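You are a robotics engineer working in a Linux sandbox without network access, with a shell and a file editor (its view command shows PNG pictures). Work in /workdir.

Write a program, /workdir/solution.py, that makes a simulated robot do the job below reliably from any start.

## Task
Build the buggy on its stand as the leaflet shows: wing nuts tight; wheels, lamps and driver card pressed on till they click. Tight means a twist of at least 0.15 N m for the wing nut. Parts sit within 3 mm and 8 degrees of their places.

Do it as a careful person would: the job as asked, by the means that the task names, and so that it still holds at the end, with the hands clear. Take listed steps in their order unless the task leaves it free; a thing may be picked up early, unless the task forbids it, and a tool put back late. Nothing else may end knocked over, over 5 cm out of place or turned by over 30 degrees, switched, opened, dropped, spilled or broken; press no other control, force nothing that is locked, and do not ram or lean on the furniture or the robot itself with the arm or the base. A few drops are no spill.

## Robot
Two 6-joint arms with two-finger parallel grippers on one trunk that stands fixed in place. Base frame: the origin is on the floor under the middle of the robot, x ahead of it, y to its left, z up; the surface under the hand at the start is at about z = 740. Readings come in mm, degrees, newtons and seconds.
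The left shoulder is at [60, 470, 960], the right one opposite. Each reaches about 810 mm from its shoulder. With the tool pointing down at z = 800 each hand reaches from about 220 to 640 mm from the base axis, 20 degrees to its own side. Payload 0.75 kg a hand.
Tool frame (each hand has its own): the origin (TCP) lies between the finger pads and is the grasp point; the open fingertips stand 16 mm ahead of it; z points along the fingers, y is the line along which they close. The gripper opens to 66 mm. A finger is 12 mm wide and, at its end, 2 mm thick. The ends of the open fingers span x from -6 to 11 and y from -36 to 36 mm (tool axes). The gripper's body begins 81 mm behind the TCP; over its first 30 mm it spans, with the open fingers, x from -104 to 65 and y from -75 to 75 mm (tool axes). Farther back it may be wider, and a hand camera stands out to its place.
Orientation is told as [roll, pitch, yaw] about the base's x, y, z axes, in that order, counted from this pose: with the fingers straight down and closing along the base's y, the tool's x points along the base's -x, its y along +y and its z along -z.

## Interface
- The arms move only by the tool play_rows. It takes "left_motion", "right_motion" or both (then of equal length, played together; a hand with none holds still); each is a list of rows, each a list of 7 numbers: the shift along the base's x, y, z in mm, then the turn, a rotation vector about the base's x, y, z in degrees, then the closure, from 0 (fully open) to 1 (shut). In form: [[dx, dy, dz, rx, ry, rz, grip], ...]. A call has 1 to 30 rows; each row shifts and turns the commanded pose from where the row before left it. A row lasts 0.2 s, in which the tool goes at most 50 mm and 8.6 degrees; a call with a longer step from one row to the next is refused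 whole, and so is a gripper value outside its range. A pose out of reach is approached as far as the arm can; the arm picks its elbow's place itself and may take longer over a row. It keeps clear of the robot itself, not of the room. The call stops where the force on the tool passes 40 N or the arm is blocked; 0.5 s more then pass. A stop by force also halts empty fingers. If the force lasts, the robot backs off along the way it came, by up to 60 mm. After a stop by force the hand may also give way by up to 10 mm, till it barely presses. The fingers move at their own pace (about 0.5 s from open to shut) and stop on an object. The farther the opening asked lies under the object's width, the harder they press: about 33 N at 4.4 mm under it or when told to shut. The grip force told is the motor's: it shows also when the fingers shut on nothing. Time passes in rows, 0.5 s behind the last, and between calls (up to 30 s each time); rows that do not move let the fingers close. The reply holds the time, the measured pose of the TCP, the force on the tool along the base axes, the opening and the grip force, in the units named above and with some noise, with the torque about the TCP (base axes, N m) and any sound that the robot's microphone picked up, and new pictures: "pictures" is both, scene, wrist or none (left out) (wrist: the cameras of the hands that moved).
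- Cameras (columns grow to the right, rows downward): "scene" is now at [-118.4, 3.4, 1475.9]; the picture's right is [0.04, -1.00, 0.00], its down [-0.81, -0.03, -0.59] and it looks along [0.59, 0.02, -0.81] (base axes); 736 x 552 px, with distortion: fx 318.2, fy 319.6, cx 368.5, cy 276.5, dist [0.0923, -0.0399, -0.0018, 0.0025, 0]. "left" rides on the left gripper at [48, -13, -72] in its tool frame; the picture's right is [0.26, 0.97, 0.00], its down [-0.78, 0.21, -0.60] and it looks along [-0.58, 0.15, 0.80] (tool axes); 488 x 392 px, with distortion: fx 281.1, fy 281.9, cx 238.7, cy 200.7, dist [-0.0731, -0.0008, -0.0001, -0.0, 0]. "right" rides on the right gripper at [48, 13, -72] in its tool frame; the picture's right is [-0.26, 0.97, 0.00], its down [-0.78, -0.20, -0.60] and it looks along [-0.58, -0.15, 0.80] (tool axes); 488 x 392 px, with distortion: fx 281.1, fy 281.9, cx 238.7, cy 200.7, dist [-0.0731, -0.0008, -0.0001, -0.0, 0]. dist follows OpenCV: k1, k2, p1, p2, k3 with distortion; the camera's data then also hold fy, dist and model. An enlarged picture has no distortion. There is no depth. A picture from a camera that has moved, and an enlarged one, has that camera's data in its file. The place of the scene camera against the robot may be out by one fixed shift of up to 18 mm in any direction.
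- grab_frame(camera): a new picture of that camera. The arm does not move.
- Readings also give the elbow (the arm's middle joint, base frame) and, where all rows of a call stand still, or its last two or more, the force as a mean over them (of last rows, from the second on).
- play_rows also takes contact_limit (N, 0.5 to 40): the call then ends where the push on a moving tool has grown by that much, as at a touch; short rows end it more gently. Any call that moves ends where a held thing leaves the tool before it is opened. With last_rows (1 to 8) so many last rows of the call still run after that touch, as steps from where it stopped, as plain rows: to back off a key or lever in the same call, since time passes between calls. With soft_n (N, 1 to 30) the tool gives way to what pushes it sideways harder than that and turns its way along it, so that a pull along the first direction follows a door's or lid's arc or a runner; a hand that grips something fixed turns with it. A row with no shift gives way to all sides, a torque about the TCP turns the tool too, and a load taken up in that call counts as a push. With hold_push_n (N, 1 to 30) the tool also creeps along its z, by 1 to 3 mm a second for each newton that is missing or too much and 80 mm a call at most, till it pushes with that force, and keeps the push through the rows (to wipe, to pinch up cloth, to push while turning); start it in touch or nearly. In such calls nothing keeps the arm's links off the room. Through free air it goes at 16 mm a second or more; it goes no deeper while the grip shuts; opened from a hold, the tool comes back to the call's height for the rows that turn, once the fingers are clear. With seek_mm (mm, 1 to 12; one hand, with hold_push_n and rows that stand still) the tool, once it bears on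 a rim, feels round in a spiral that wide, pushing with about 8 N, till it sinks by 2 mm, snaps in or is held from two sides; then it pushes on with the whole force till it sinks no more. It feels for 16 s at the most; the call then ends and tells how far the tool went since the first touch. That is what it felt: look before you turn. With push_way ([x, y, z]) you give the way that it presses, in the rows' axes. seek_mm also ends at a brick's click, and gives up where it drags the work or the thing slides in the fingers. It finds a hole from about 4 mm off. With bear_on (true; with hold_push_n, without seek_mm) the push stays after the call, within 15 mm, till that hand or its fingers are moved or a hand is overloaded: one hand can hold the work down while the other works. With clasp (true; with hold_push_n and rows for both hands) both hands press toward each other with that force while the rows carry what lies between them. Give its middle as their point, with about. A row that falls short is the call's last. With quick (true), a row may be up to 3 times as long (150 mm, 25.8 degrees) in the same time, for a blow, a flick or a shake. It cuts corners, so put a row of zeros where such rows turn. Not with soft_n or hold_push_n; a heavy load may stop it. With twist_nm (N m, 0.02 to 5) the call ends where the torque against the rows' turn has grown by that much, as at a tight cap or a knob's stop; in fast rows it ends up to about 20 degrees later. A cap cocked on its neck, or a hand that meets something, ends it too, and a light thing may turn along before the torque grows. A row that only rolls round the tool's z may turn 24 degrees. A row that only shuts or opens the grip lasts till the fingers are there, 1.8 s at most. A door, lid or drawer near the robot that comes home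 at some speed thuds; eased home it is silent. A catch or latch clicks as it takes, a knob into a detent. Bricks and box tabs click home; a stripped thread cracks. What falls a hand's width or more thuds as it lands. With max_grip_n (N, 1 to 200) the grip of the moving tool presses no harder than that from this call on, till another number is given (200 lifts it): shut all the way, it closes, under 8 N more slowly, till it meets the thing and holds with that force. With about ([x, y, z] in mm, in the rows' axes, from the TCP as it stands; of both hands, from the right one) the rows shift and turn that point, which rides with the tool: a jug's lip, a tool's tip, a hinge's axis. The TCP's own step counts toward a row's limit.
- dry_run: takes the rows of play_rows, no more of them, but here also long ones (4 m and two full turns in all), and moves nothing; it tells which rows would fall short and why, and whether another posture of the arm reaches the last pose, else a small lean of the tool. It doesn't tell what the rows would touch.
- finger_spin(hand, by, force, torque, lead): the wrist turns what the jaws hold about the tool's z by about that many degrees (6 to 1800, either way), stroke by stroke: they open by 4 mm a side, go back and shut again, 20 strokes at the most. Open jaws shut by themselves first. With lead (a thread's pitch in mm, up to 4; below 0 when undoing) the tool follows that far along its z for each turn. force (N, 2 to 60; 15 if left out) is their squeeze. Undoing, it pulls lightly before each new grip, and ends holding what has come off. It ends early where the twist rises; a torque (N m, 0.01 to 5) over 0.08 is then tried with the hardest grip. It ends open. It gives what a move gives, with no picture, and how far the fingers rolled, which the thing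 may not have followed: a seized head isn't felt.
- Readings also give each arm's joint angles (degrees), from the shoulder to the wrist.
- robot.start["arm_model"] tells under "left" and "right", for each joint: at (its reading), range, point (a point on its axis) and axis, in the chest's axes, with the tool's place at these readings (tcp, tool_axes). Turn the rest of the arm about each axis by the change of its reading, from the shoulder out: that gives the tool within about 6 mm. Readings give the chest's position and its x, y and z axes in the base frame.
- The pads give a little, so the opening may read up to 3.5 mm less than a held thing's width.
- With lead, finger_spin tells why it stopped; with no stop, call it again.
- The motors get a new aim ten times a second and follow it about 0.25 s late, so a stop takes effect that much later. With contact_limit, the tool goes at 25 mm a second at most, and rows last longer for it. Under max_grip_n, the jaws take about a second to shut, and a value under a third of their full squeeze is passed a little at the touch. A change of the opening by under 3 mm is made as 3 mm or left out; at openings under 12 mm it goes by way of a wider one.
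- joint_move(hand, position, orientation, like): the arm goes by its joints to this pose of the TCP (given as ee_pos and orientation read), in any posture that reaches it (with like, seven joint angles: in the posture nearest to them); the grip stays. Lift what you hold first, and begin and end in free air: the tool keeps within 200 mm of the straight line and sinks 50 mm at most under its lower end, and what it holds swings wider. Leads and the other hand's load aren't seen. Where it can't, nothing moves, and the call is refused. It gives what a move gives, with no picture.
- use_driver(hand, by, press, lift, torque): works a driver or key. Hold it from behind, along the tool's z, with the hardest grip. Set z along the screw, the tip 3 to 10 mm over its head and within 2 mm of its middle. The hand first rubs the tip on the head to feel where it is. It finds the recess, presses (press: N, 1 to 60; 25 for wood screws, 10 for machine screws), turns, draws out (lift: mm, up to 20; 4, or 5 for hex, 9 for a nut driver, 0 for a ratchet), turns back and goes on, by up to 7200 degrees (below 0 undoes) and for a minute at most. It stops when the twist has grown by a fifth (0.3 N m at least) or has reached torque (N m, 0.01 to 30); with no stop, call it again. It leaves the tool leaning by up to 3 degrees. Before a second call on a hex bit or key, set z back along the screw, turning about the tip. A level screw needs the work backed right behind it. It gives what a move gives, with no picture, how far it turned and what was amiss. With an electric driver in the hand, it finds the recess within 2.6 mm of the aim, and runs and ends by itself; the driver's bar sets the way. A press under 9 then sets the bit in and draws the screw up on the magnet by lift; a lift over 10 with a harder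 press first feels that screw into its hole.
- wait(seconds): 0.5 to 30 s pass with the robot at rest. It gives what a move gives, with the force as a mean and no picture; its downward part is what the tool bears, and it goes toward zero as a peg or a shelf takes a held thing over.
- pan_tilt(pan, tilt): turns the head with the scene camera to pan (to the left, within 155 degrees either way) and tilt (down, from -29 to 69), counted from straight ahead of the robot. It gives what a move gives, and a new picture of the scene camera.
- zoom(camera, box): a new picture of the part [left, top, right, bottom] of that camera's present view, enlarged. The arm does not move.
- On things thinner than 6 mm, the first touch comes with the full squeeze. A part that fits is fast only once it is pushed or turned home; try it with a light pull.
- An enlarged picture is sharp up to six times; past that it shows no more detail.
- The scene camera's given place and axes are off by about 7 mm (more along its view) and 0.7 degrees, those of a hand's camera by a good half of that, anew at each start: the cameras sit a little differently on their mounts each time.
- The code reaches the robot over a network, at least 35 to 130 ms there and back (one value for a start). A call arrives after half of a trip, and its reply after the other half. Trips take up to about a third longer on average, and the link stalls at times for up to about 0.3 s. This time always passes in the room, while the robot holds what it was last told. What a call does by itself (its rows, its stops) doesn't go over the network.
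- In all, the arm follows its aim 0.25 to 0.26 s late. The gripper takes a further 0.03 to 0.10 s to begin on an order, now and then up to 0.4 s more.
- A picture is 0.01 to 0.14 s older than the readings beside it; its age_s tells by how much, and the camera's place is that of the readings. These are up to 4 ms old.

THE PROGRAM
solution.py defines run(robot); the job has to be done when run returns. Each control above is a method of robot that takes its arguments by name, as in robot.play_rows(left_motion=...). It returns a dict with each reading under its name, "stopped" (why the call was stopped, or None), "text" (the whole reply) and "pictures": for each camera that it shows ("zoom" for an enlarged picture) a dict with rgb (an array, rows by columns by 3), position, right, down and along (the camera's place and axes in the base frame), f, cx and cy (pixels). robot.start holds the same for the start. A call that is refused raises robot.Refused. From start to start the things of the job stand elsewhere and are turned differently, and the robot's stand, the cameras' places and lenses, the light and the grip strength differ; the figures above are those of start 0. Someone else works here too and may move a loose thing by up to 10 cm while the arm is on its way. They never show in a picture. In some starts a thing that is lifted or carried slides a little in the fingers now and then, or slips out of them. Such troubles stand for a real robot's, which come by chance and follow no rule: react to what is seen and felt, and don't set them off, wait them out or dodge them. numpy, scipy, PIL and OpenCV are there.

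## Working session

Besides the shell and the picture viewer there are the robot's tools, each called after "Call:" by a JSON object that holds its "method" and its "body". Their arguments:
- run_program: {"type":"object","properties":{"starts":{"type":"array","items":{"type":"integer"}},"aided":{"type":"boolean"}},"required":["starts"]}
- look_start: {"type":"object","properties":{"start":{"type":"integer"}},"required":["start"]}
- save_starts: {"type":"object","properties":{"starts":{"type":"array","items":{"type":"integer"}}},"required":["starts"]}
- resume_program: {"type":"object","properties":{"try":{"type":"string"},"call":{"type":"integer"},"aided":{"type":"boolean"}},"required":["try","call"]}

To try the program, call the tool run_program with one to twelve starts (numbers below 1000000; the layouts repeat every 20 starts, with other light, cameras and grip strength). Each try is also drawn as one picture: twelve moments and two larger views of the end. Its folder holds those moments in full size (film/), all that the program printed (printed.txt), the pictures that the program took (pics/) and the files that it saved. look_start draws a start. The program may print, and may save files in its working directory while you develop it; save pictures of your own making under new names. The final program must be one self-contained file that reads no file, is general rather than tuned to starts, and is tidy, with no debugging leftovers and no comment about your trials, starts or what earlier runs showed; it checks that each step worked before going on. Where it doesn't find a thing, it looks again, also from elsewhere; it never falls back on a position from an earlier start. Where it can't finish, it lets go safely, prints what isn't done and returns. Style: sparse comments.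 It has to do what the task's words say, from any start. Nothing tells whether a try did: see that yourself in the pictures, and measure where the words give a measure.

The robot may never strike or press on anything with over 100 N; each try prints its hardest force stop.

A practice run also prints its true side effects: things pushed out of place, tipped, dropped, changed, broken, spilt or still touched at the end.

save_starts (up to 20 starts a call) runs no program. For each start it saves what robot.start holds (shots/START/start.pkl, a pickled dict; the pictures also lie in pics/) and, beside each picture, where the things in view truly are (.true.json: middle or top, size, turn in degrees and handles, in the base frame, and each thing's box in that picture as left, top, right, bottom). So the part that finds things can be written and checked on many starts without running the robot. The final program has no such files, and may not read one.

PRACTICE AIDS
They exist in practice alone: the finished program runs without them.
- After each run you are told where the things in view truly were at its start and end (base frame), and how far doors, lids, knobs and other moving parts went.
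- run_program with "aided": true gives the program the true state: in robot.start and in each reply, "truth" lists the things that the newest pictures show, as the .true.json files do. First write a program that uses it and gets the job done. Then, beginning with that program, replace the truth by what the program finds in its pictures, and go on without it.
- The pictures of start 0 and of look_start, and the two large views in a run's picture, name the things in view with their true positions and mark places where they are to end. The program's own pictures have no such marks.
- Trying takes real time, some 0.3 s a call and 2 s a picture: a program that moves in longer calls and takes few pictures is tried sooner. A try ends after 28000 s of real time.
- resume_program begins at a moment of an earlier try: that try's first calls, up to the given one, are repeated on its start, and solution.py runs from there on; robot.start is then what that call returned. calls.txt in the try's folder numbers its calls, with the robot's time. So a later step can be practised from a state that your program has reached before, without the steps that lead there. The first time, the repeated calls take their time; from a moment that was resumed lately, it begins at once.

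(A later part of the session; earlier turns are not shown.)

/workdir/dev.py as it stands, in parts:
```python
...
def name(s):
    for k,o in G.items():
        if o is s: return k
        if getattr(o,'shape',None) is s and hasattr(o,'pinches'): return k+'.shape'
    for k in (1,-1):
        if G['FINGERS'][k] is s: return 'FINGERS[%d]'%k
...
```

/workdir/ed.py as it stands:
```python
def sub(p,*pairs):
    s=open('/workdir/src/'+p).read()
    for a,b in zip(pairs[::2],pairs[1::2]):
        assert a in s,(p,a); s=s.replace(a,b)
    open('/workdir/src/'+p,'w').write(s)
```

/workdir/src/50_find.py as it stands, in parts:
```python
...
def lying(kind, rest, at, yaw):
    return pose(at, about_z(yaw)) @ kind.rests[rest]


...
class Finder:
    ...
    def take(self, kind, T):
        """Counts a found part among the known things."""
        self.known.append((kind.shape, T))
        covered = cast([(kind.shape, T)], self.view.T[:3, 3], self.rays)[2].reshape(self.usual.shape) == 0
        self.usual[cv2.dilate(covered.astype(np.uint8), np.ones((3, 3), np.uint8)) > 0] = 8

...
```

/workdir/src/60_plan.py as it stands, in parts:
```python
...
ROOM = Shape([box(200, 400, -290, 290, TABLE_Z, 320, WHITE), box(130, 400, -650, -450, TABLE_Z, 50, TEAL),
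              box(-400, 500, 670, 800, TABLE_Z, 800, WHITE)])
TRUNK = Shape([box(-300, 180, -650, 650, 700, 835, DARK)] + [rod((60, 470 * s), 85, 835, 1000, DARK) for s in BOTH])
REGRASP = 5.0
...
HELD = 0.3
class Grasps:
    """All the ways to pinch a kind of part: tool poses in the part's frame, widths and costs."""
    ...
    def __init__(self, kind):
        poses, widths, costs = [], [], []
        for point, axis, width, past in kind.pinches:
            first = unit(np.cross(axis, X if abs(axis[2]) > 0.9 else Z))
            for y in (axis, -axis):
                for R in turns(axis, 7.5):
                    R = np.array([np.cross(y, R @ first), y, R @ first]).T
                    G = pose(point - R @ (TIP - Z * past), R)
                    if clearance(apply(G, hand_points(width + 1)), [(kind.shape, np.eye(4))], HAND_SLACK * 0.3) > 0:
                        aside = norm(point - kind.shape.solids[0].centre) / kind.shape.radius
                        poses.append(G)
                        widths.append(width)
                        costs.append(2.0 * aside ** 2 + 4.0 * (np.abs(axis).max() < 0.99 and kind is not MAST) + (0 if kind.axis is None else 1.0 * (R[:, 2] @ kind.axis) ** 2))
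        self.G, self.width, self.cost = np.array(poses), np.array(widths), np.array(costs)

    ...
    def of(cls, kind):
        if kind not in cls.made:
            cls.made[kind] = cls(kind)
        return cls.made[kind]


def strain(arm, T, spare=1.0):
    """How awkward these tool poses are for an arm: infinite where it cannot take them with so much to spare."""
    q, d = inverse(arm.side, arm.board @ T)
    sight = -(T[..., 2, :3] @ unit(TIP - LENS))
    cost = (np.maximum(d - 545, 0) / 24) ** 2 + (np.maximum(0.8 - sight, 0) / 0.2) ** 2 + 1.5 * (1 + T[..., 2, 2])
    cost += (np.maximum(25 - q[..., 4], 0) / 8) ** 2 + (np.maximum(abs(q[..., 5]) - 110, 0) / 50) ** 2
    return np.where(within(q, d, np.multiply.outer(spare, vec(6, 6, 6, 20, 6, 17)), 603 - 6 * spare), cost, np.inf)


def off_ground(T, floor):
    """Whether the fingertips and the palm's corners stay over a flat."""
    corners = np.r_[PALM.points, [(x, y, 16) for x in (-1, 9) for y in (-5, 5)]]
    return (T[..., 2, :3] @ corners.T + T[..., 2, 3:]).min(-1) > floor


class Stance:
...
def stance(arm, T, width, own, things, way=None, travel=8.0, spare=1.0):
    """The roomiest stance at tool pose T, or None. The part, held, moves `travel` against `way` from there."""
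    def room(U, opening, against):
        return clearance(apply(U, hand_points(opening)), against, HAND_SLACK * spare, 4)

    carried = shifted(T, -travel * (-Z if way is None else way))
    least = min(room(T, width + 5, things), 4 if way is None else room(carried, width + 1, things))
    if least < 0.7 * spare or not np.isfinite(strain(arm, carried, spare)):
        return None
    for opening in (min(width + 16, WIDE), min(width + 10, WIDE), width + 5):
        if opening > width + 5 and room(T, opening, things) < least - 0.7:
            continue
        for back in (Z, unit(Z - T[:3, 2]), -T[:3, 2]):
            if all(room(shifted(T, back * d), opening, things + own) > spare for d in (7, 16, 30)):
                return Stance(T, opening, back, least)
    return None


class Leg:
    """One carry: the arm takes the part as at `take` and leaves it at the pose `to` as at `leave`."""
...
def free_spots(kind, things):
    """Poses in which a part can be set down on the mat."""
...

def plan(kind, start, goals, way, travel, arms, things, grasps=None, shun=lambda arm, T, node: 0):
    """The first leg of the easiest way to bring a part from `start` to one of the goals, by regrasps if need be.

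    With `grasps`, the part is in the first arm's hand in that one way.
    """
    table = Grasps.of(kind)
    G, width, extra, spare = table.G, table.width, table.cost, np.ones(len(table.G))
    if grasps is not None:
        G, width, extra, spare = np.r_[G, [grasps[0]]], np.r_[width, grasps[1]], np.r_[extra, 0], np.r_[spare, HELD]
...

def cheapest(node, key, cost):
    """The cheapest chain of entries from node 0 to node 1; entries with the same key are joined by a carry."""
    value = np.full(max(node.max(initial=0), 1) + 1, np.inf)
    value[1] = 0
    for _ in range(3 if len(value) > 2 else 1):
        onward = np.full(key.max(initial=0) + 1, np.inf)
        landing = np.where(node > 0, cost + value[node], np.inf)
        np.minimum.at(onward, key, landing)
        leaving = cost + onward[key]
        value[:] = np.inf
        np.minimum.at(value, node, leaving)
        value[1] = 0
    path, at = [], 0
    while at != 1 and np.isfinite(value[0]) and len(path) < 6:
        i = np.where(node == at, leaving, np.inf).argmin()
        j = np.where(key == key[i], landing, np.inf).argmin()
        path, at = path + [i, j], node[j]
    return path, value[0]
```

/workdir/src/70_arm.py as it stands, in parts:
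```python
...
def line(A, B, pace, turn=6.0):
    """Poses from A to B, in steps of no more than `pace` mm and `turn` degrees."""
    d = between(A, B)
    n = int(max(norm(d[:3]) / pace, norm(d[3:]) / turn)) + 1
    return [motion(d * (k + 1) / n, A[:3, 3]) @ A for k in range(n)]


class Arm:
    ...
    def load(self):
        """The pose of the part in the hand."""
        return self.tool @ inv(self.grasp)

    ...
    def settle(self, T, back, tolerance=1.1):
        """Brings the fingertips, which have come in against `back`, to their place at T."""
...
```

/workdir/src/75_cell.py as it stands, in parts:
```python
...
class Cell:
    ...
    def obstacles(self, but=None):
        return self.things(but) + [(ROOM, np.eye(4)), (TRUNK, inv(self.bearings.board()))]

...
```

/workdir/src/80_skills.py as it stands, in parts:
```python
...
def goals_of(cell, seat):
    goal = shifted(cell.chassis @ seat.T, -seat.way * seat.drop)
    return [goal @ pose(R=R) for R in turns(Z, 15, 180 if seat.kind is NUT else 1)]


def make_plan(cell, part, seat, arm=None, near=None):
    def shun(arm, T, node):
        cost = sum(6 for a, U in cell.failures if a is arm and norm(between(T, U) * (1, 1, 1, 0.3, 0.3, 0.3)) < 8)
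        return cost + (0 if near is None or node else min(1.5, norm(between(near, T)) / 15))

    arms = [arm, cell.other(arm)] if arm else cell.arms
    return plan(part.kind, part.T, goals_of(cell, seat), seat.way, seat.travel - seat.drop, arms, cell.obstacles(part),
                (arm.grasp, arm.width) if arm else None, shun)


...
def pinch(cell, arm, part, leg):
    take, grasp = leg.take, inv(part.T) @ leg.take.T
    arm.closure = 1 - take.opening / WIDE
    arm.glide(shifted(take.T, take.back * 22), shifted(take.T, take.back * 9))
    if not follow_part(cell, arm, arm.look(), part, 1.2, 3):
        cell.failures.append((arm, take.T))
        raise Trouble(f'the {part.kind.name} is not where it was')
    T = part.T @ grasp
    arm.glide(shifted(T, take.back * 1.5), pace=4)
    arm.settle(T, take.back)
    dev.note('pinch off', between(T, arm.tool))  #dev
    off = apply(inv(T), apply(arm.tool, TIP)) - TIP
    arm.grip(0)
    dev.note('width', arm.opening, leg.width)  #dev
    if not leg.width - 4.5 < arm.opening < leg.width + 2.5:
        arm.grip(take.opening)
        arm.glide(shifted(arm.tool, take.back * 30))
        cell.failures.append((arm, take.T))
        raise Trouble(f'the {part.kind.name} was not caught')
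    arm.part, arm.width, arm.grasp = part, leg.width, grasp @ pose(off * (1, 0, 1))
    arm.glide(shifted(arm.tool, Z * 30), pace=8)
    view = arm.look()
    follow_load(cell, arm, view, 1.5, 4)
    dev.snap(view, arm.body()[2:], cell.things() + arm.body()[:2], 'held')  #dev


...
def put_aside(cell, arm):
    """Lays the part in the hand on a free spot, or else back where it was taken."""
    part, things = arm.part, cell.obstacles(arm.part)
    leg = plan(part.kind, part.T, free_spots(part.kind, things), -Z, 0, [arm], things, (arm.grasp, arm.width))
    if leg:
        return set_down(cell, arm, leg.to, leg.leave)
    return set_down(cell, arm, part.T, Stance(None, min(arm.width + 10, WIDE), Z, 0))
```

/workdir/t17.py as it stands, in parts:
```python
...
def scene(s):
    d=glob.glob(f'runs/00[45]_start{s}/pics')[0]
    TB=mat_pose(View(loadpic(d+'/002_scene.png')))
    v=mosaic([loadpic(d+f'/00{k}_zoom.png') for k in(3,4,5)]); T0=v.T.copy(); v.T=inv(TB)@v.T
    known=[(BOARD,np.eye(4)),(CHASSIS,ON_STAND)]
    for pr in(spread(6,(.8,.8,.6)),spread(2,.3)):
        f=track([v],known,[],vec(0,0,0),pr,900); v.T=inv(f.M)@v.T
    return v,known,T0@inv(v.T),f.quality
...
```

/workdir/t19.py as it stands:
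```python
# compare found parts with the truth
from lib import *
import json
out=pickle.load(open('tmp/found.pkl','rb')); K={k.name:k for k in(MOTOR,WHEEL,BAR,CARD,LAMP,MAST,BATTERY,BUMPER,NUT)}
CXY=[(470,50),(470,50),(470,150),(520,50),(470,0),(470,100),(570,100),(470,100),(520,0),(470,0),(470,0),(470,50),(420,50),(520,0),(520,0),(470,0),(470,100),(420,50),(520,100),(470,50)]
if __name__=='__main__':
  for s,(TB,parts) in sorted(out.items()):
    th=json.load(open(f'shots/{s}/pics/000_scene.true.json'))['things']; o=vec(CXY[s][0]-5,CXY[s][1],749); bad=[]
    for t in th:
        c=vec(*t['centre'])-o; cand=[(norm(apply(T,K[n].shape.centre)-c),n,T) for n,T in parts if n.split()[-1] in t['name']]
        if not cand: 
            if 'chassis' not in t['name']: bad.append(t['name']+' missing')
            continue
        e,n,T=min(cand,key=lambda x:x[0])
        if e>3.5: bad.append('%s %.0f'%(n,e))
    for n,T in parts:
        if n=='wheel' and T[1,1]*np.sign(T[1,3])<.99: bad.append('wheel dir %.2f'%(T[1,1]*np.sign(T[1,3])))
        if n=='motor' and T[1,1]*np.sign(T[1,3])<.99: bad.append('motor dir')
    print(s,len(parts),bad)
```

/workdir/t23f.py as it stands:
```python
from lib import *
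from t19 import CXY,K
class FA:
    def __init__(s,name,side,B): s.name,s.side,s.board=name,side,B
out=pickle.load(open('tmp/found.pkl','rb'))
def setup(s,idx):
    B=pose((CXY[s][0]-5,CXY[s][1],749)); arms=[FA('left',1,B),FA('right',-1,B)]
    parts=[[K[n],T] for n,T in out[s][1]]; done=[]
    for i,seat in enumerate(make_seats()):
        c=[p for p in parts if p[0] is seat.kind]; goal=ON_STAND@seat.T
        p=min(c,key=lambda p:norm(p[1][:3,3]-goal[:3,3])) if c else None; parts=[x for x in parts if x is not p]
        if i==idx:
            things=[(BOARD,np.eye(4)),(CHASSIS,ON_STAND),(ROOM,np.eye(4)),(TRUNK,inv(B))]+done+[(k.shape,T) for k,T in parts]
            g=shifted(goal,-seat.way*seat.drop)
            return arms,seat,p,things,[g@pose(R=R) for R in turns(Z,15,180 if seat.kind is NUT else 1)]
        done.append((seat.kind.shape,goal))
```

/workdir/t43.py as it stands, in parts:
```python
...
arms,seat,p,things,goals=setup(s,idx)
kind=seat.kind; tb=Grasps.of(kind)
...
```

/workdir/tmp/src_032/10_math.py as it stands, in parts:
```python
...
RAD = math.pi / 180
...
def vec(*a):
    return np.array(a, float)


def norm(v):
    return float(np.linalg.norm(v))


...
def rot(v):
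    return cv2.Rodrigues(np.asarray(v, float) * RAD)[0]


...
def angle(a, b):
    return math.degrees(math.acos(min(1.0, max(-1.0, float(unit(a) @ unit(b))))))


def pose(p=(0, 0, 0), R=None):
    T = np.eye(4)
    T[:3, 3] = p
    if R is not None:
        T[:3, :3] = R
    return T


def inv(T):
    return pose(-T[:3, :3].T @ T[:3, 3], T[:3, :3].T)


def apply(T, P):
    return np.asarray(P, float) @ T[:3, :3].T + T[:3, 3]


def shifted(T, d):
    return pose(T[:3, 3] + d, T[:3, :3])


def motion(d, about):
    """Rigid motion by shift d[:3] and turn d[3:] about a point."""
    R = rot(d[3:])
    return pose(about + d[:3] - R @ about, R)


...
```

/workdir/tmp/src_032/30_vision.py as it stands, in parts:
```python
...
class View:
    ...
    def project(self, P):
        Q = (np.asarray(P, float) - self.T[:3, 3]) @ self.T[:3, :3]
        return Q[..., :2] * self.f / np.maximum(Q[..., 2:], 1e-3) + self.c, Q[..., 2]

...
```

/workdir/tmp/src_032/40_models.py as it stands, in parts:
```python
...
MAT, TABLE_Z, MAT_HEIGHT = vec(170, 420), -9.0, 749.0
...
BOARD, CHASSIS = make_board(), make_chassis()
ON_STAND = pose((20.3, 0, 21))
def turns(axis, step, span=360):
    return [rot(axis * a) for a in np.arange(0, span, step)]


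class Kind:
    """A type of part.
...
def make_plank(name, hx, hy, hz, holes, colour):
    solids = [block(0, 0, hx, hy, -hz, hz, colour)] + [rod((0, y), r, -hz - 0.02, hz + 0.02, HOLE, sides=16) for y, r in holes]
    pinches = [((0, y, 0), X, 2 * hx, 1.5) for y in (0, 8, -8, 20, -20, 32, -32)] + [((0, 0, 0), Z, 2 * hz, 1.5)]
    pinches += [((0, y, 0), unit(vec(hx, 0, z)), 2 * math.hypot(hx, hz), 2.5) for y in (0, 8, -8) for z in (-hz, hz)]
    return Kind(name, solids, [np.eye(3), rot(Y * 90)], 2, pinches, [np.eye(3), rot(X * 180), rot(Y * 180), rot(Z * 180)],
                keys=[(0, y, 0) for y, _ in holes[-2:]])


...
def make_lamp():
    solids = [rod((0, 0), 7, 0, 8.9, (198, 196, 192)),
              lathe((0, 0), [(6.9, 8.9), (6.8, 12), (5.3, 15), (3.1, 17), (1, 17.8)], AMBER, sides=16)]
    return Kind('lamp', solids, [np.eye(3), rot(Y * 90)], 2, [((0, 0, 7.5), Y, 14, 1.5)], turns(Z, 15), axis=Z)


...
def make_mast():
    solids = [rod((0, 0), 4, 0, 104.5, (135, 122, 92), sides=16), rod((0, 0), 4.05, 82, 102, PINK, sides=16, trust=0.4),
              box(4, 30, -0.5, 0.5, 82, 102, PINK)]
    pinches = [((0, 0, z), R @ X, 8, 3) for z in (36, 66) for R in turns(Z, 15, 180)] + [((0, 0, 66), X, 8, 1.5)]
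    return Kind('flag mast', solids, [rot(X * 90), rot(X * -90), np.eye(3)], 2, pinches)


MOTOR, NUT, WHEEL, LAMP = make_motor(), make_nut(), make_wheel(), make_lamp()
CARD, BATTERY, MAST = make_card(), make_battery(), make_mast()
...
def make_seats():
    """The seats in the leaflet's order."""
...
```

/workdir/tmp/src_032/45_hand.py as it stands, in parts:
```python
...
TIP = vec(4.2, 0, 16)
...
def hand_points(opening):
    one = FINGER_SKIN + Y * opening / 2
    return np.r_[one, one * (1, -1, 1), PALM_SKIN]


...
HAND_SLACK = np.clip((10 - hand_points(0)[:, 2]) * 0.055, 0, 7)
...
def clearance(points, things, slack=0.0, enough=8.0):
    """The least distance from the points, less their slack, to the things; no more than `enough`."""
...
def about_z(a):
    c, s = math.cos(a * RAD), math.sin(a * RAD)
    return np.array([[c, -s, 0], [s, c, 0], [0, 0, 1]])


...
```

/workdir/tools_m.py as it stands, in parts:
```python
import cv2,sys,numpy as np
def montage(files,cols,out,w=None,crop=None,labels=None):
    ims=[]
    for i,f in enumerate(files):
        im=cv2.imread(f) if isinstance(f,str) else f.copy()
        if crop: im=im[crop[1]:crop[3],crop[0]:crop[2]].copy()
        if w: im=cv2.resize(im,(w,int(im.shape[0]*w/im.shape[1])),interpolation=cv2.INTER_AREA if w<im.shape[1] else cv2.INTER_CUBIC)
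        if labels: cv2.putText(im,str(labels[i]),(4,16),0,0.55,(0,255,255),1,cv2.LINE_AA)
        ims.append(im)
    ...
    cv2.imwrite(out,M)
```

View /workdir/tmp/a.png

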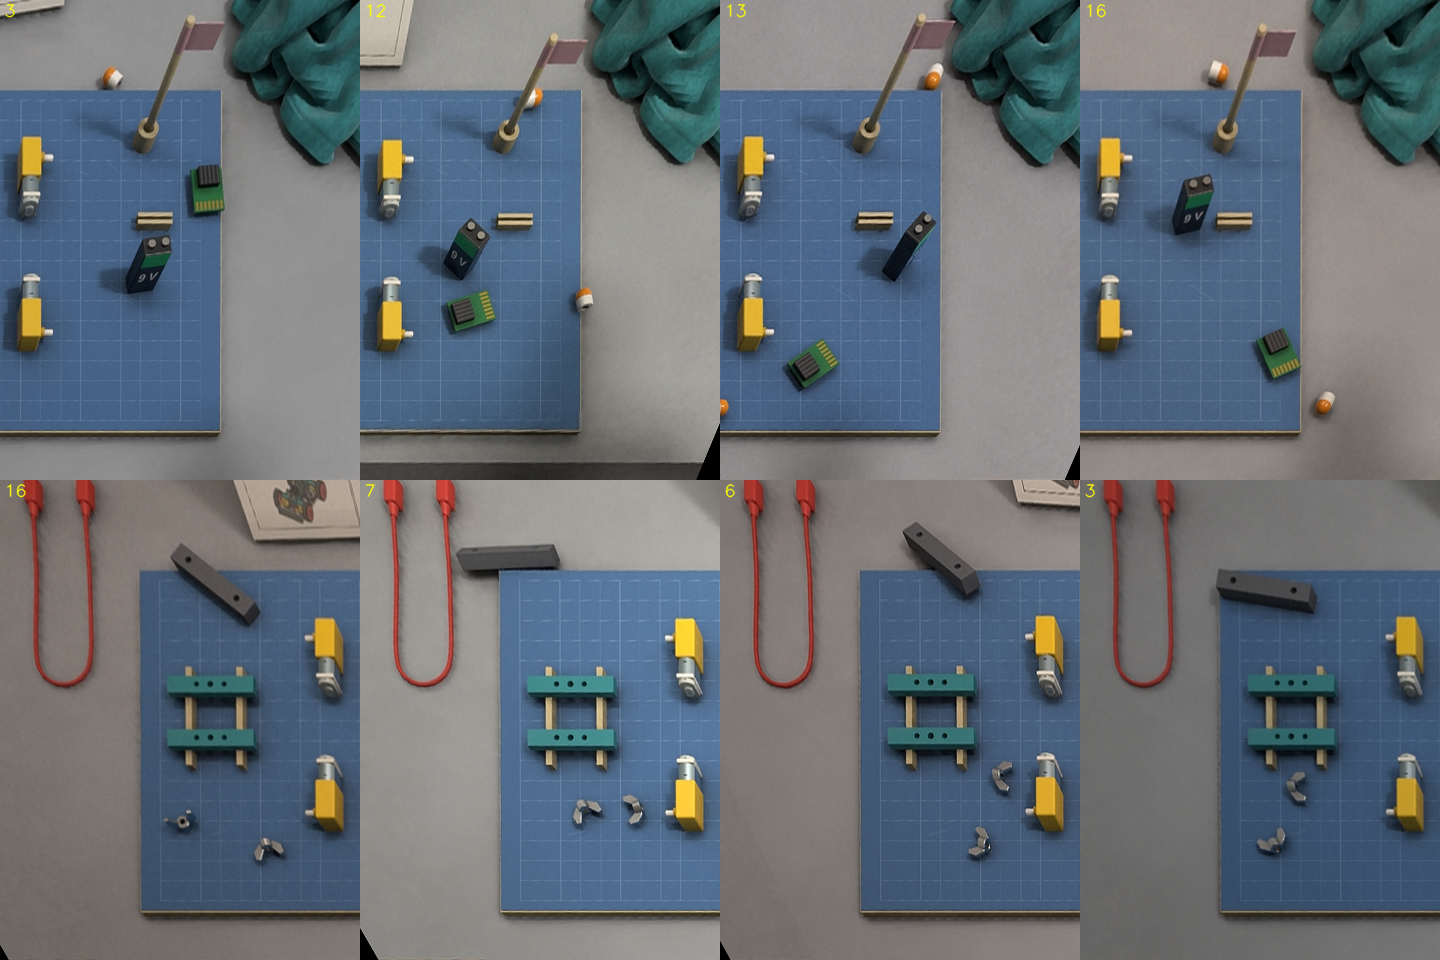

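```bash
cd /workdir
cat > tmp/e.py <<'E'
from ed import sub
s=open('src/60_plan.py').read()
a=s.index('def plan('); b=s.index('def cheapest')
s=s[:a]+'''class Planner:
    """Finds the easiest way to bring a part from `start` to one of the goals, by regrasps if need be.

    An entry is one grasp by one arm at one place. Node 0 is the start, node 1 the goals, the others are spots on the mat.
    With `held`, a grasp and its width, the part is in the first arm's hand.
    """
    SKEWS = [(0, 0)] + [(tilt, twist) for tilt in (0, 8, -8, 16, -16) for twist in (0, 12, -12, 24, -24) if tilt or twist]

    def __init__(self, kind, arms, things, held=None, shun=lambda arm, T, node: 0, spare=1.0):
        self.kind, self.arms, self.things, self.held, self.shun = kind, arms, things, held, shun
        table = Grasps.of(kind)
        self.G, self.width, self.extra, self.spare = table.G, table.width, table.cost, np.full(len(table.G), spare)
        if held:
            self.G, self.width = np.r_[self.G, [held[0]]], np.r_[self.width, held[1]]
            self.extra, self.spare = np.r_[self.extra, 0], np.r_[self.spare, HELD]
        self.places, self.rows, self.seen = [], [], {}

    def grasps(self, k, skew):
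        """A hand may come askew to a light part, which turns as the fingers shut."""
        tilt, twist = self.SKEWS[skew]
        G = self.G[k] @ motion(vec(0, 0, 0, tilt, 0, twist), TIP)
        G[..., :3, 3] -= G[..., :3, 2] * self.width[k][..., None] / 2 * abs(tilt) * RAD
        return G

    def add(self, poses, nodes, floor, skew=0):
        twins, count = self.kind.twins, len(self.G)
        poses, nodes = np.repeat(poses, len(twins), 0) @ np.tile(twins, (len(poses), 1, 1)), np.repeat(nodes, len(twins))
        levels, group = np.unique(poses[:, 2].round(3), axis=0, return_inverse=True)
        G, (tilt, twist) = self.grasps(np.arange(count), skew), self.SKEWS[skew]
        for j in range(len(levels)):
            i = np.nonzero(group.ravel() == j)[0]
            k = np.nonzero(off_ground(poses[i[0]] @ G, floor))[0]
            for a, arm in enumerate(self.arms):
                cost = strain(arm, poses[i, None] @ G[k], self.spare[k]) + self.extra[k] / 2
                cost += (skew > 0) + (tilt / 8) ** 2 + 0.7 * (twist / 12) ** 2 + REGRASP / 2 * (nodes[i, None] > 1)
                ii, kk = np.nonzero(np.isfinite(cost) & ~(bool(self.held and a) & (k == count - 1)))
                self.rows.append(np.c_[len(self.places) + i[ii], nodes[i[ii]], a * count + k[kk], cost[ii, kk], ii * 0 + skew])
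        self.places.extend(poses)

    def check(self, row):
        place, node, (a, k) = self.places[int(row[0])], int(row[1]), divmod(int(row[2]), len(self.G))
        T = place @ self.grasps(k, int(row[4]))
        key = (a, node, self.spare[k], *T[:3].round(1).ravel())
        if key not in self.seen:
            entry = self.entry if node == 1 else (None, 8)
            self.seen[key] = stance(self.arms[a], T, self.width[k], [(self.kind.shape, place)], self.things, *entry, self.spare[k])
        return self.seen[key]

    def solve(self, best):
        """The first leg of the best chain of entries, unless `best` is better. Stances are checked as they come up."""
        E = np.concatenate(self.rows)
        node, key, cost = E[:, 1].astype(int), E[:, 2].astype(int), E[:, 3].copy()
        checked = (node == 0) & bool(self.held)
        for turn in range(400):
            path, total = cheapest(node, key, cost)
            todo = [i for i in path if not checked[i]]
            if not path or best and total >= best.cost:
                break
            if not todo:
                a, k = divmod(key[path[0]], len(self.G))
                leg = Leg(self.arms[a], self.width[k], None if self.held else self.check(E[path[0]]), self.check(E[path[1]]),
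                          self.places[int(E[path[1], 0])], len(path) == 2, total)
                leg.skew = inv(self.G[k]) @ self.grasps(k, int(E[path[0], 4]))
                leg.info = [(self.arms[key[i] // len(self.G)].name[0], round(cost[i], 1), E[i]) for i in path], self.places, self.G  #dev
                return leg
            near = [0.02 * turn if node[i] < 2 else 1e-6 for i in todo]
            alike = [np.nonzero((node == node[i]) & ~checked & (abs(cost - cost[i]) < 1e-6 + d))[0] for i, d in zip(todo, near)]
            for i in np.unique(np.concatenate(alike)):
                s, checked[i] = self.check(E[i]), True
                cost[i] += np.inf if s is None else s.cost + self.shun(self.arms[key[i] // len(self.G)], s.T, node[i])
        return best

    def plan(self, start, goals, way=-Z, travel=0.0):
        self.entry = way, travel + 3
        self.add(np.array(goals), np.ones(len(goals)), 0)
        if self.held:
            self.rows.append(np.array([[0, 0, len(self.G) - 1, 0, 0]]))
        else:
            self.add(start[None], np.zeros(1), TABLE_Z)
        best = self.solve(None)
        if best is None or best.cost > REGRASP + 3:
            spots = free_spots(self.kind, self.things)
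            self.add(spots, np.arange(len(spots)) + 2, 1.0)
            best = self.solve(best)
        if not self.held and (best is None or best.take.cost + float(strain(best.arm, best.take.T)) > 5):
            for skew in range(1, len(self.SKEWS)):
                self.add(start[None], np.zeros(1), TABLE_Z, skew)
            best = self.solve(best)
        return best


'''+s[b:]
open('src/60_plan.py','w').write(s)
sub('60_plan.py','vec(6, 6, 6, 20, 6, 17)), 603 - 6 * spare)','vec(6, 2.5, 4, 20, 6, 17)), 603 - 6 * spare)',
'''            if all(room(shifted(T, back * d), opening, things + own) > spare for d in (7, 16, 30)):''',
'''            if all(room(shifted(T, back * d), opening, things * (d > 0) + own) > spare for d in (0, 7, 16, 30)):''')
sub('40_models.py',
'''[((0, 0, 7.5), Y, 14, 1.5)], turns(Z, 15), axis=Z)''','''pinches, turns(Z, 15), axis=Z)''',
'''    return Kind('lamp',''','''    pinches = [((0, 0, 7.5), Y, 14, 1.5), ((0, 0, 8.9), Z, 17.8, 2.5)]
    return Kind('lamp',''',
''' + [((0, 0, 66), X, 8, 1.5)]
''','''
    pinches += [((0, 0, z), X, 8, past) for z in (50, 66) for past in (1.5, 0.3, -1)]
''')
sub('60_plan.py',
'''                        costs.append(2.0 * aside ** 2 + 4.0 * (np.abs(axis).max() < 0.99 and kind is not MAST) + (0 if kind.axis is None else 1.0 * (R[:, 2] @ kind.axis) ** 2))
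''','''                        end_on = 0 if kind.axis is None else (R[:, 2] @ kind.axis) ** 2 + 4 * (axis @ kind.axis) ** 2
                        flimsy = 1.5 * (3 - past) if kind is MAST else 4.0 * (np.abs(axis).max() < 0.99)
                        costs.append(2 * aside ** 2 + end_on + flimsy)
''')
sub('80_skills.py',
'''    return plan(part.kind, part.T, goals_of(cell, seat), seat.way, seat.travel - seat.drop, arms, cell.obstacles(part),
                (arm.grasp, arm.width) if arm else None, shun)
''','''    for spare in (1.0, HELD):
        planner = Planner(part.kind, arms, cell.obstacles(part), arm and (arm.grasp, arm.width), shun, spare)
        leg = planner.plan(part.T, goals_of(cell, seat), seat.way, seat.travel - seat.drop)
        if leg:
            return leg
    return None
''',
'''leg = plan(part.kind, part.T, free_spots(part.kind, things), -Z, 0, [arm], things, (arm.grasp, arm.width))''',
'''leg = Planner(part.kind, [arm], things, (arm.grasp, arm.width)).plan(part.T, free_spots(part.kind, things))''',
'''grasp @ pose(off * (1, 0, 1))''','''grasp @ pose(off * (1, 0, 1)) @ inv(leg.skew)''')
E
PYTHONPATH=. python tmp/e.py && cat > t23.py <<'E'
from lib import *
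from t19 import CXY,K
import sys,time
class FA:
    def __init__(s,name,side,B): s.name,s.side,s.board=name,side,B
out=pickle.load(open('tmp/found.pkl','rb'))
for a in sys.argv[1:]:
    s,*sl=map(int,a.split(':')); sl=vec(*(sl+[0,0])[:2],0)
    B=pose(vec(CXY[s][0]-5,CXY[s][1],749)-sl); arms=[FA('left',1,B),FA('right',-1,B)]
    base=[(BOARD,np.eye(4))]
    parts=[[K[n],settle(K[n],T,base)[0] if n in('bumper','lamp') else T] for n,T in out[s][1]]; done=[]; line=[]; t0=time.time()
    for p in parts:
        if p[0] is WHEEL and p[1][1,1]*p[1][1,3]<0: p[1]=pose(p[1][:3,3],about_z(180)@p[1][:3,:3])
        if (abs(apply(p[1],p[0].shape.centre)[:2])>MAT).any(): p[1]=settle(p[0],shifted(p[1],sl),base)[0]
    for seat in make_seats():
        c=[p for p in parts if p[0] is seat.kind]; goal=ON_STAND@seat.T
        if not c: done.append((seat.kind.shape,goal)); line.append('?'); continue
        p=min(c,key=lambda p:norm(p[1][:3,3]-goal[:3,3])); parts=[x for x in parts if x is not p]
        things=[(BOARD,np.eye(4)),(CHASSIS,ON_STAND),(ROOM,pose(sl)),(TRUNK,inv(B))]+done+[(k.shape,T) for k,T in parts]
        goals=[shifted(goal,Z*seat.drop)@pose(R=R) for R in turns(Z,15,180 if seat.kind is NUT else 1)]
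        t=time.time()
        for spare in(1,HELD):
            leg=Planner(seat.kind,arms,things,spare=spare).plan(p[1],goals,seat.way,seat.travel-seat.drop)
            if leg: break
        nm=''.join(w[0] for w in seat.name.split()[:-1])+seat.name.split()[-1][:3]
        if leg is None: line.append(nm+':NONE')
        else:
            info,places,G=leg.info; e=info[-1][2]; T=places[int(e[0])]@G[int(e[2])%len(G)]; sk=int(info[0][2][4])
            if leg.cost>3 or spare<1: line.append('%s:%s%.0f/%.0f°'%(nm,''.join(i[0] for i in info[::2]),leg.cost,angle(T[:3,2],-Z))+('[%.0fs]'%(time.time()-t) if time.time()-t>5 else '')+('!'*(spare<1))+(str(Planner.SKEWS[sk]) if sk else ''))
        done.append((seat.kind.shape,goal))
    print(a,B[:2,3].astype(int),'%.0fs'%(time.time()-t0),' '.join(line),flush=True)
E
export OMP_NUM_THREADS=1; (timeout 560 python t23.py 0 1 4 9 10 11 12 15 17 19 2 2:45 2:70:20 > tmp/o1.txt 2>&1 & timeout 560 python t23.py 3 3:45 5 5:45 7:45 16:45 6:100 6:140 18:50 18:90 8:45 13:45 14:45 > tmp/o2.txt 2>&1; wait; cat tmp/o1.txt tmp/o2.txt)
```

```text
0 [465  50] 16s rrmot:rl6/45° rwnut:l3/60° fwnut:l3/60° llam:rl11/52°[8s] rlam:r6/52° dcar:rl11/52°
1 [465  50] 14s rrmot:r5/38° rwnut:l4/60° fwnut:lr9/60° llam:rl11/52°[9s] ? dcar:r7/52° bat:r3/45°
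4 [465   0] 18s rrmot:r3/22° rwnut:l4/60° fwnut:l3/60° llam:r6/52° rlam:rl11/52°[11s] dcar:rr12/52°
9 [465   0] 16s rwnut:lr10/60° fwnut:l4/60° llam:rl14/52°[9s] ? dcar:r8/52°
10 [465   0] 14s rwnut:l5/60° fwnut:l3/60° llam:r6/52° rlam:rl15/52°[7s] dcar:rl11/52°
11 [465  50] 20s rrmot:r5/38° rwnut:l6/60° fwnut:lr9/60° bum:NONE llam:rl11/52° rlam:rl16/52°[6s] dcar:rl11/52° bat:r4/38°
12 [415  50] 14s rwnut:l4/60° fwnut:ll9/60° llam:rl17/52°[6s] rlam:r6/38° dcar:r6/52°
15 [465   0] 13s rwnut:l4/60° fwnut:ll9/60° llam:rl11/52°[6s] rlam:r7/52° dcar:r5/52°
17 [415  50] 25s rwnut:lr9/60° fwnut:lr9/60° llam:ll12/52°[11s] rlam:rl20/45° dcar:r8/52°
19 [465  50] 17s rrmot:r5/38° rwnut:l6/60°(-8, 0) fwnut:l4/60° llam:rr16/52°[5s] rlam:rl11/52°[9s] dcar:r7/52° bat:r4/52°
2 [465 150] 15s rrmot:rl7/38° frmot:l4/30° rwnut:ll9/60° fwnut:l4/60° llam:ll11/52°[7s] rlam:r6/52° dcar:rl11/52° bat:rl5/15° fmas:NONE
2:45 [420 150] 12s rrmot:rl6/22° frmot:l4/15° rwnut:ll9/60° fwnut:l4/60° llam:r8/52° rlam:r6/52° dcar:rl11/52° bat:rl5/7° fmas:r57/75°!
2:70:20 [395 130] 19s rrmot:rl6/22° frmot:l6/23° rwnut:l8/45° fwnut:l4/60° llam:ll11/52°[11s] rlam:r9/45° dcar:rl11/52° bat:r3/45° fmas:r4/60°
3 [515  50] 19s rrmot:rl10/45° rcbar:l5/45° rwnut:l6/60° fwnut:lr9/60° bum:l4/0°(-8, 0) rlam:NONE dcar:rl11/52° bat:rl6/38° fmas:r61/75°(-8, -12)
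3:45 [470  50] 26s rrmot:r5/38° rwnut:l4/60° fwnut:lr9/60° llam:lr11/52°[11s] rlam:rl21/52°[9s](-16, 0) dcar:rl11/52°
5 [465 100] 19s rrmot:rl7/22° frmot:r5/30° rwnut:ll10/60° fwnut:l4/60° llam:l7/52° rlam:rl14/52°[9s] dcar:rl11/52° bat:rl6/15° fmas:r56/75°
5:45 [420 100] 19s rrmot:rl6/15° frmot:r5/23° rwnut:ll10/60° fwnut:ll9/60° llam:l6/52° rlam:rl11/52°[6s] dcar:rl11/52° bat:r4/52° fmas:r3/53°
7:45 [420 100] 23s rrmot:rl6/15° frmot:r5/23° rwnut:l4/60° fwnut:l4/60° bum:NONE llam:rl11/52°[5s] rlam:rl11/52°[7s] dcar:rl11/52° fmas:r3/53°
16:45 [420 100] 30s rrmot:rl6/15° frmot:r5/23° rwnut:ll9/60° fwnut:ll23/60°[11s](-16, 0) llam:rl17/52° rlam:rl11/52°[6s] dcar:rl11/52° fmas:r3/53°
6:100 [465 100] 9s rrmot:rl7/22° frmot:r5/30° rwnut:l3/60° fwnut:l3/60° bum:l10/22°(-16, 0) llam:r6/52° rlam:r7/52° dcar:rl11/52° bat:rl5/15° fmas:r55/75°
6:140 [425 100] 13s rrmot:rl6/15° frmot:r5/23° rwnut:l4/60° fwnut:l3/60° bum:l10/22°(-16, 0) llam:rl11/52° rlam:r7/52° dcar:rl11/52° bat:r3/45° fmas:r4/53°
18:50 [465 100] 91s rrmot:rl7/30° frmot:r5/30° rwnut:l4/60° fwnut:l5/60° llam:r7/52° rlam:NONE dcar:rl16/52°[6s](8, 0) ? fmas:r57/75°
18:90 [425 100] 29s rrmot:rl6/15° frmot:r5/23° rwnut:ll9/60° fwnut:l15/60°[5s](16, 24) llam:l7/52° rlam:rl11/52°[13s] dcar:rl14/52°(8, 0) ? fmas:r4/53°
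8:45 [470   0] 20s rwnut:l4/60° fwnut:l4/60° llam:rl11/52°[7s] rlam:rl11/52°[7s] dcar:rl11/52°
13:45 [470   0] 9s rwnut:l4/60° fwnut:l4/60° llam:r6/52° rlam:r16/52°[5s](16, 24) dcar:r6/52°
14:45 [470   0] 27s rwnut:l8/45° fwnut:lr9/60° llam:rl11/52°[12s] rlam:rl11/52°[9s] dcar:r8/45°
```

```bash
cd /workdir && export OMP_NUM_THREADS=1; cat > t46.py <<'E'
from t23f import *
arms,seat,p,things,goals=setup(2,17)
tb=Grasps.of(MAST)
for rest in(0,1):
  P=lying(MAST,rest,vec(-60,95,0),0); T=P@tb.G; ok=off_ground(T,1.0)
  print(P[2],ok.sum(),[(k,round(angle(T[k,:3,2],-Z)),round(clearance(apply(T[k],hand_points(13)),things[:1],HAND_SLACK,4),1)) for k in np.nonzero(ok)[0]][:40])
print(len(free_spots(MAST,things)))
E
python t46.py; for a in "11 12" "7 12" "3 14" "18 14"; do echo "== $a"; python t43.py $a | head -3; done
```

```text
[0.   1.   0.   4.09] 108 [(np.int64(0), 0, 1.1), (np.int64(42), 0, 1.1), (np.int64(1002), 0, 1.1), (np.int64(1040), 0, 1.1), (np.int64(1916), 0, 2.6), (np.int64(1917), 7, 1.9), (np.int64(1918), 15, 1.3), (np.int64(1955), 15, 1.3), (np.int64(1956), 8, 1.9), (np.int64(1957), 0, 2.6), (np.int64(1958), 7, 1.9), (np.int64(1959), 15, 1.3), (np.int64(1996), 15, 1.3), (np.int64(1997), 8, 1.9), (np.int64(1998), 0, 3.8), (np.int64(1999), 7, 3.1), (np.int64(2000), 15, 2.5), (np.int64(2001), 22, 1.9), (np.int64(2002), 30, 1.3), (np.int64(2035), 30, 1.3), (np.int64(2036), 22, 1.9), (np.int64(2037), 15, 2.5), (np.int64(2038), 8, 3.1), (np.int64(2039), 0, 3.8), (np.int64(2040), 7, 3.1), (np.int64(2041), 15, 2.5), (np.int64(2042), 22, 1.9), (np.int64(2043), 30, 1.3), (np.int64(2076), 30, 1.3), (np.int64(2077), 22, 1.9), (np.int64(2078), 15, 2.5), (np.int64(2079), 8, 3.1), (np.int64(2080), 0, 4.0), (np.int64(2081), 7, 4.0), (np.int64(2082), 15, 3.7), (np.int64(2083),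 22, 3.1), (np.int64(2084), 30, 2.4), (np.int64(2085), 38, 1.8), (np.int64(2116), 45, 1.3), (np.int64(2117), 38, 1.8)]
[ 0.   -1.    0.    4.09] 108 [(np.int64(18), 0, 1.1), (np.int64(60), 0, 1.1), (np.int64(1016), 0, 1.1), (np.int64(1054), 0, 1.1), (np.int64(1931), 15, 1.3), (np.int64(1932), 7, 1.9), (np.int64(1933), 0, 2.6), (np.int64(1934), 7, 1.9), (np.int64(1935), 15, 1.3), (np.int64(1972), 15, 1.3), (np.int64(1973), 7, 1.9), (np.int64(1974), 0, 2.6), (np.int64(1975), 7, 1.9), (np.int64(1976), 15, 1.3), (np.int64(2011), 30, 1.3), (np.int64(2012), 23, 1.9), (np.int64(2013), 15, 2.5), (np.int64(2014), 7, 3.1), (np.int64(2015), 0, 3.8), (np.int64(2016), 7, 3.1), (np.int64(2017), 15, 2.5), (np.int64(2018), 22, 1.9), (np.int64(2019), 30, 1.3), (np.int64(2052), 30, 1.3), (np.int64(2053), 23, 1.9), (np.int64(2054), 15, 2.5), (np.int64(2055), 7, 3.1), (np.int64(2056), 0, 3.8), (np.int64(2057), 7, 3.1), (np.int64(2058), 15, 2.5), (np.int64(2059), 22, 1.9), (np.int64(2060), 30, 1.3), (np.int64(2092), 45, 1.3), (np.int64(2093), 38, 1.8), (np.int64(2094), 30, 2.5), (np.int64(2095), 23, 3.1), (np.int64(2096), 15, 3.8), (np.int64(2097), 7, 4.0), (np.int64(2098), 0, 4.0), (np.int64(2099), 7, 4.0)]
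320
== 11 12
bumper at [186.19 398.28  -0.01] up [-1. -0. -0.] x [-0. -0. -1.] y [ 0.04  1.   -0.  ] 1344
take left offground 112 dmin 592 reach 6 ok 3 756:c3.8/0°/room4.0/d592 755:c4.0/8°/room3.8/d593 757:c4.0/7°/room3.4/d592 x707:c3.9/8°/room-2.3/d592 x709:c3.9/7°/room-12.6/d592
take right offground 112 dmin 955 reach 0 ok 0 
== 7 12
bumper at [178.48 410.22   0.  ] up [-1. -0. -0.] x [ 0.  0. -1.] y [ 0.05 -1.   -0.  ] 1344
take left offground 112 dmin 585 reach 12 ok 0 x708:c2.8/0°/room-1.2/d585 x707:c2.8/8°/room-1.4/d585 x706:c3.1/15°/room-1.4/d586 x705:c4.0/23°/room-1.6/d589 x758:c3.3/15°/room-1.7/d588
take right offground 112 dmin 999 reach 0 ok 0 
== 3 14
right lamp at [ 177.37 -318.62   -1.97] up [-1.  0.  0.] x [ 0.  0. -1.] y [-0.73  0.68  0.  ] 192
take left offground 932 dmin 810 reach 0 ok 0 
take right offground 932 dmin 509 reach 20 ok 0 x74:c3.1/47°/room-5.0/d567 x42:c6.3/45°/room-5.8/d549 x28:c0.7/33°/room-6.3/d552 x92:c2.2/30°/room-6.3/d577 x42:c8.0/47°/room-6.5/d574
== 18 14
right lamp at [-147.39  -96.7     7.03] up [-1.  0.  0.] x [ 0.  0. -1.] y [-0.6  0.8  0. ] 192
take left offground 1084 dmin 388 reach 86 ok 35 131:c0.0/7°/room3.9/d535 1:c0.3/7°/room4.0/d558 49:c0.3/7°/room4.0/d558 130:c0.3/15°/room3.3/d507 0:c0.3/0°/room4.0/d558
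take right offground 1084 dmin 401 reach 92 ok 42 47:c0.0/8°/room4.0/d549 46:c0.1/15°/room4.0/d523 134:c0.5/15°/room3.3/d556 133:c0.6/8°/room3.9/d563 182:c0.6/15°/room3.3/d558
```

```bash
cd /workdir && export OMP_NUM_THREADS=1; cat > t47.py <<'E'
from lib import *
from t19 import *
from t17 import scene
ims=[];L=[]
for s in range(20):
    T=[T for n,T in out[s][1] if n=='bumper'][0]
    th=[t for t in json.load(open(f'shots/{s}/pics/000_scene.true.json'))['things'] if 'bumper' in t['name']]
    print(s,T[:3,3].round(),T[2,:3].round(2),[(vec(*t['centre'])-vec(CXY[s][0]-5,CXY[s][1],749),t.get('size')) for t in th])
    v,known,TB,q=scene(s); c=v.project(T[:3,3])[0]
    ims.append(cv2.resize(cv2.getRectSubPix(v.rgb[...,::-1].copy(),(150,100),tuple(map(float,c))),None,fx=2,fy=2,interpolation=cv2.INTER_CUBIC)); L.append(str(s))
montage(ims,5,'tmp/a.png',labels=L)
E
python t47.py
```

```text
0 [ 97. 412.   6.] [ 0. -0.  1.] [(array([ 97., 410.,   6.]), [92.0, 18.0, 12.0])]
1 [124. 383.   5.] [-0.   -0.01  1.  ] [(array([122., 380.,   6.]), [92.0, 18.0, 12.0])]
2 [ 68. 415.   6.] [ 0.01 -0.01  1.  ] [(array([ 67., 413.,   6.]), [92.0, 18.0, 12.0])]
3 [144. 371.   4.] [ 0.   -0.01  1.  ] [(array([141., 368.,   6.]), [92.0, 18.0, 12.0])]
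4 [-130.  328.    6.] [-0. -0.  1.] [(array([-129.,  327.,    6.]), [92.0, 18.0, 12.0])]
5 [133. 396.   7.] [ 0.02 -0.    1.  ] [(array([132., 394.,   6.]), [92.0, 18.0, 12.0])]
6 [176. 336.   5.] [0.16 0.14 0.98] [(array([175., 334.,   5.]), [92.0, 18.0, 12.0])]
7 [178. 410.   0.] [-1. -0. -0.] [(array([181., 409.,   1.]), [92.0, 18.0, 12.0])]
8 [-157.  270.    6.] [ 0.02 -0.    1.  ] [(array([-156.,  269.,    6.]), [92.0, 18.0, 12.0])]
9 [136. 406.   6.] [ 0.01 -0.01  1.  ] [(array([135., 404.,   6.]), [92.0, 18.0, 12.0])]
10 [-167.  190.    6.] [-0.01  0.01  1.  ] [(array([-166.,  189.,    6.]), [92.0, 18.0, 12.0])]
11 [186. 398.  -0.] [-1. -0. -0.] [(array([186., 395.,   1.]), [92.0, 18.0, 12.0])]
12 [ 64. 419.   6.] [ 0.02 -0.01  1.  ] [(array([ 64., 417.,   6.]), [92.0, 18.0, 12.0])]
13 [-150.  320.    6.] [0.   0.01 1.  ] [(array([-149.,  319.,    6.]), [92.0, 18.0, 12.0])]
14 [-169.  182.    5.] [ 0.01 -0.    1.  ] [(array([-168.,  181.,    6.]), [92.0, 18.0, 12.0])]
15 [-169.  232.    6.] [ 0. -0.  1.] [(array([-168.,  231.,    6.]), [92.0, 18.0, 12.0])]
16 [148. 341.   7.] [ 0.02 -0.    1.  ] [(array([148., 339.,   6.]), [92.0, 18.0, 12.0])]
17 [142. 359.   6.] [-0.  0.  1.] [(array([141., 357.,   6.]), [92.0, 18.0, 12.0])]
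18 [-185.  332.   -3.] [ 0. -0.  1.] [(array([-184.,  324.,   -3.]), [92.0, 18.0, 12.0])]
19 [134. 379.   6.] [0.01 0.   1.  ] [(array([133., 377.,   6.]), [92.0, 18.0, 12.0])]
```

View /workdir/tmp/a.png

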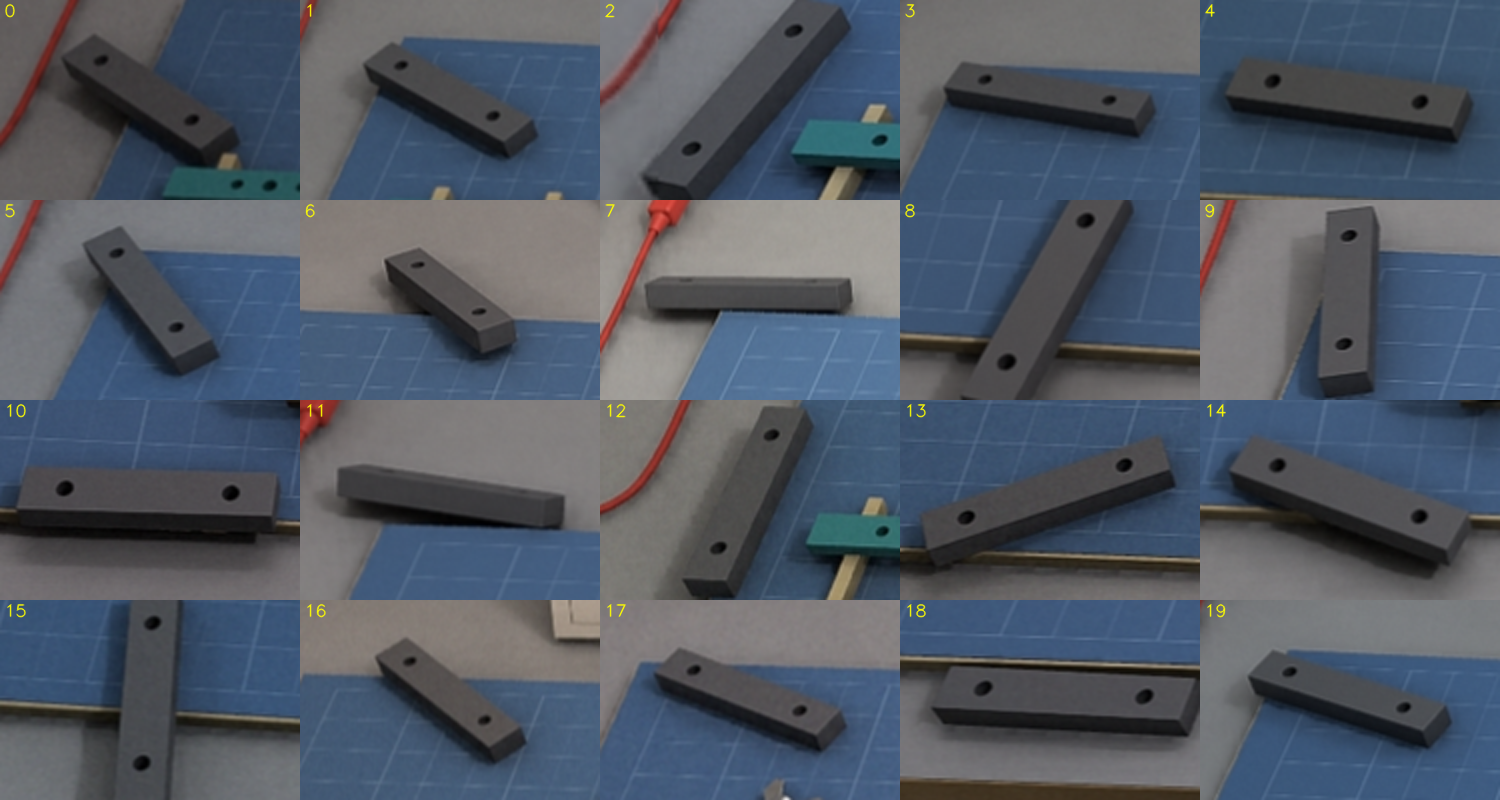

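```bash
cd /workdir && export OMP_NUM_THREADS=1; cat > tmp/e.py <<'E'
from ed import sub
sub('40_models.py',
'''2.5) for y in (0, 8, -8) for z in (-hz, hz)]
    return Kind(name, solids, [np.eye(3), rot(Y * 90)], 2, pinches, [np.eye(3), rot(X * 180), rot(Y * 180), rot(Z * 180)],
                keys=''','''2.5) for y in (0, hy - 7, 7 - hy) for z in (-hz, hz)]
    return Kind(name, solids, [np.eye(3), rot(Y * 90), rot(Y * 34)], 2, pinches,
                [np.eye(3), rot(X * 180), rot(Y * 180), rot(Z * 180)], keys=''')
sub('60_plan.py',
'''                cost += (skew > 0) + (tilt / 8) ** 2 + 0.7 * (twist / 12) ** 2 + REGRASP / 2 * (nodes[i, None] > 1)
''','''                cost += (skew > 0) + (tilt / 8) ** 2 + 0.7 * (twist / 12) ** 2
                cost += np.select([nodes[i, None] > 1, nodes[i, None] > 0], [REGRASP / 2, 1.5 * (1 + G[k, :3, 2] @ poses[i[0], 2, :3])])
''')
E
PYTHONPATH=. python tmp/e.py; cat > t48.py <<'E'
from t23f import *
import cProfile,pstats
arms,seat,p,things,goals=setup(4,14)
Grasps.of(seat.kind)
pr=cProfile.Profile(); pr.enable()
leg=Planner(seat.kind,arms,things).plan(p[1],goals,seat.way,seat.travel-seat.drop)
pr.disable(); print(leg.cost,[(a,b) for a,b,c in leg.info[0]],leg.to[2]); pstats.Stats(pr).sort_stats('cumtime').print_stats(12)
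E
python t48.py | cut -c1-150 | grep -v '^$' | head -24
```

```text
11.474029506834006 [('r', np.float64(0.1)), ('r', np.float64(2.6)), ('l', np.float64(6.8)), ('l', np.float64(2.0))] [-1.    0.    0.    7.04]
         1925615 function calls in 6.604 seconds
   Ordered by: cumulative time
   List reduced from 155 to 12 due to restriction <12>
   ncalls  tottime  percall  cumtime  percall filename:lineno(function)
        1    0.000    0.000    6.604    6.604 /workdir/src/60_plan.py:180(plan)
        2    0.204    0.102    6.099    3.049 /workdir/src/60_plan.py:156(solve)
     1788    0.016    0.000    3.239    0.002 /workdir/src/60_plan.py:147(check)
      752    0.008    0.000    3.167    0.004 /workdir/src/60_plan.py:64(stance)
     3644    1.087    0.000    3.139    0.001 /workdir/src/45_hand.py:41(clearance)
     3023    0.008    0.000    3.090    0.001 /workdir/src/60_plan.py:66(room)
      265    1.412    0.005    2.573    0.010 /workdir/src/60_plan.py:199(cheapest)
   128253    1.468    0.000    1.468    0.000 {method 'reduce' of 'numpy.ufunc' objects}
      412    0.001    0.000    1.432    0.003 {built-in method builtins.all}
     2045    0.004    0.000    1.431    0.001 /workdir/src/60_plan.py:77(<genexpr>)
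     1542    1.064    0.001    1.064    0.001 {method 'at' of 'numpy.ufunc' objects}
    36535    0.014    0.000    0.614    0.000 {method 'all' of 'numpy.ndarray' objects}
```

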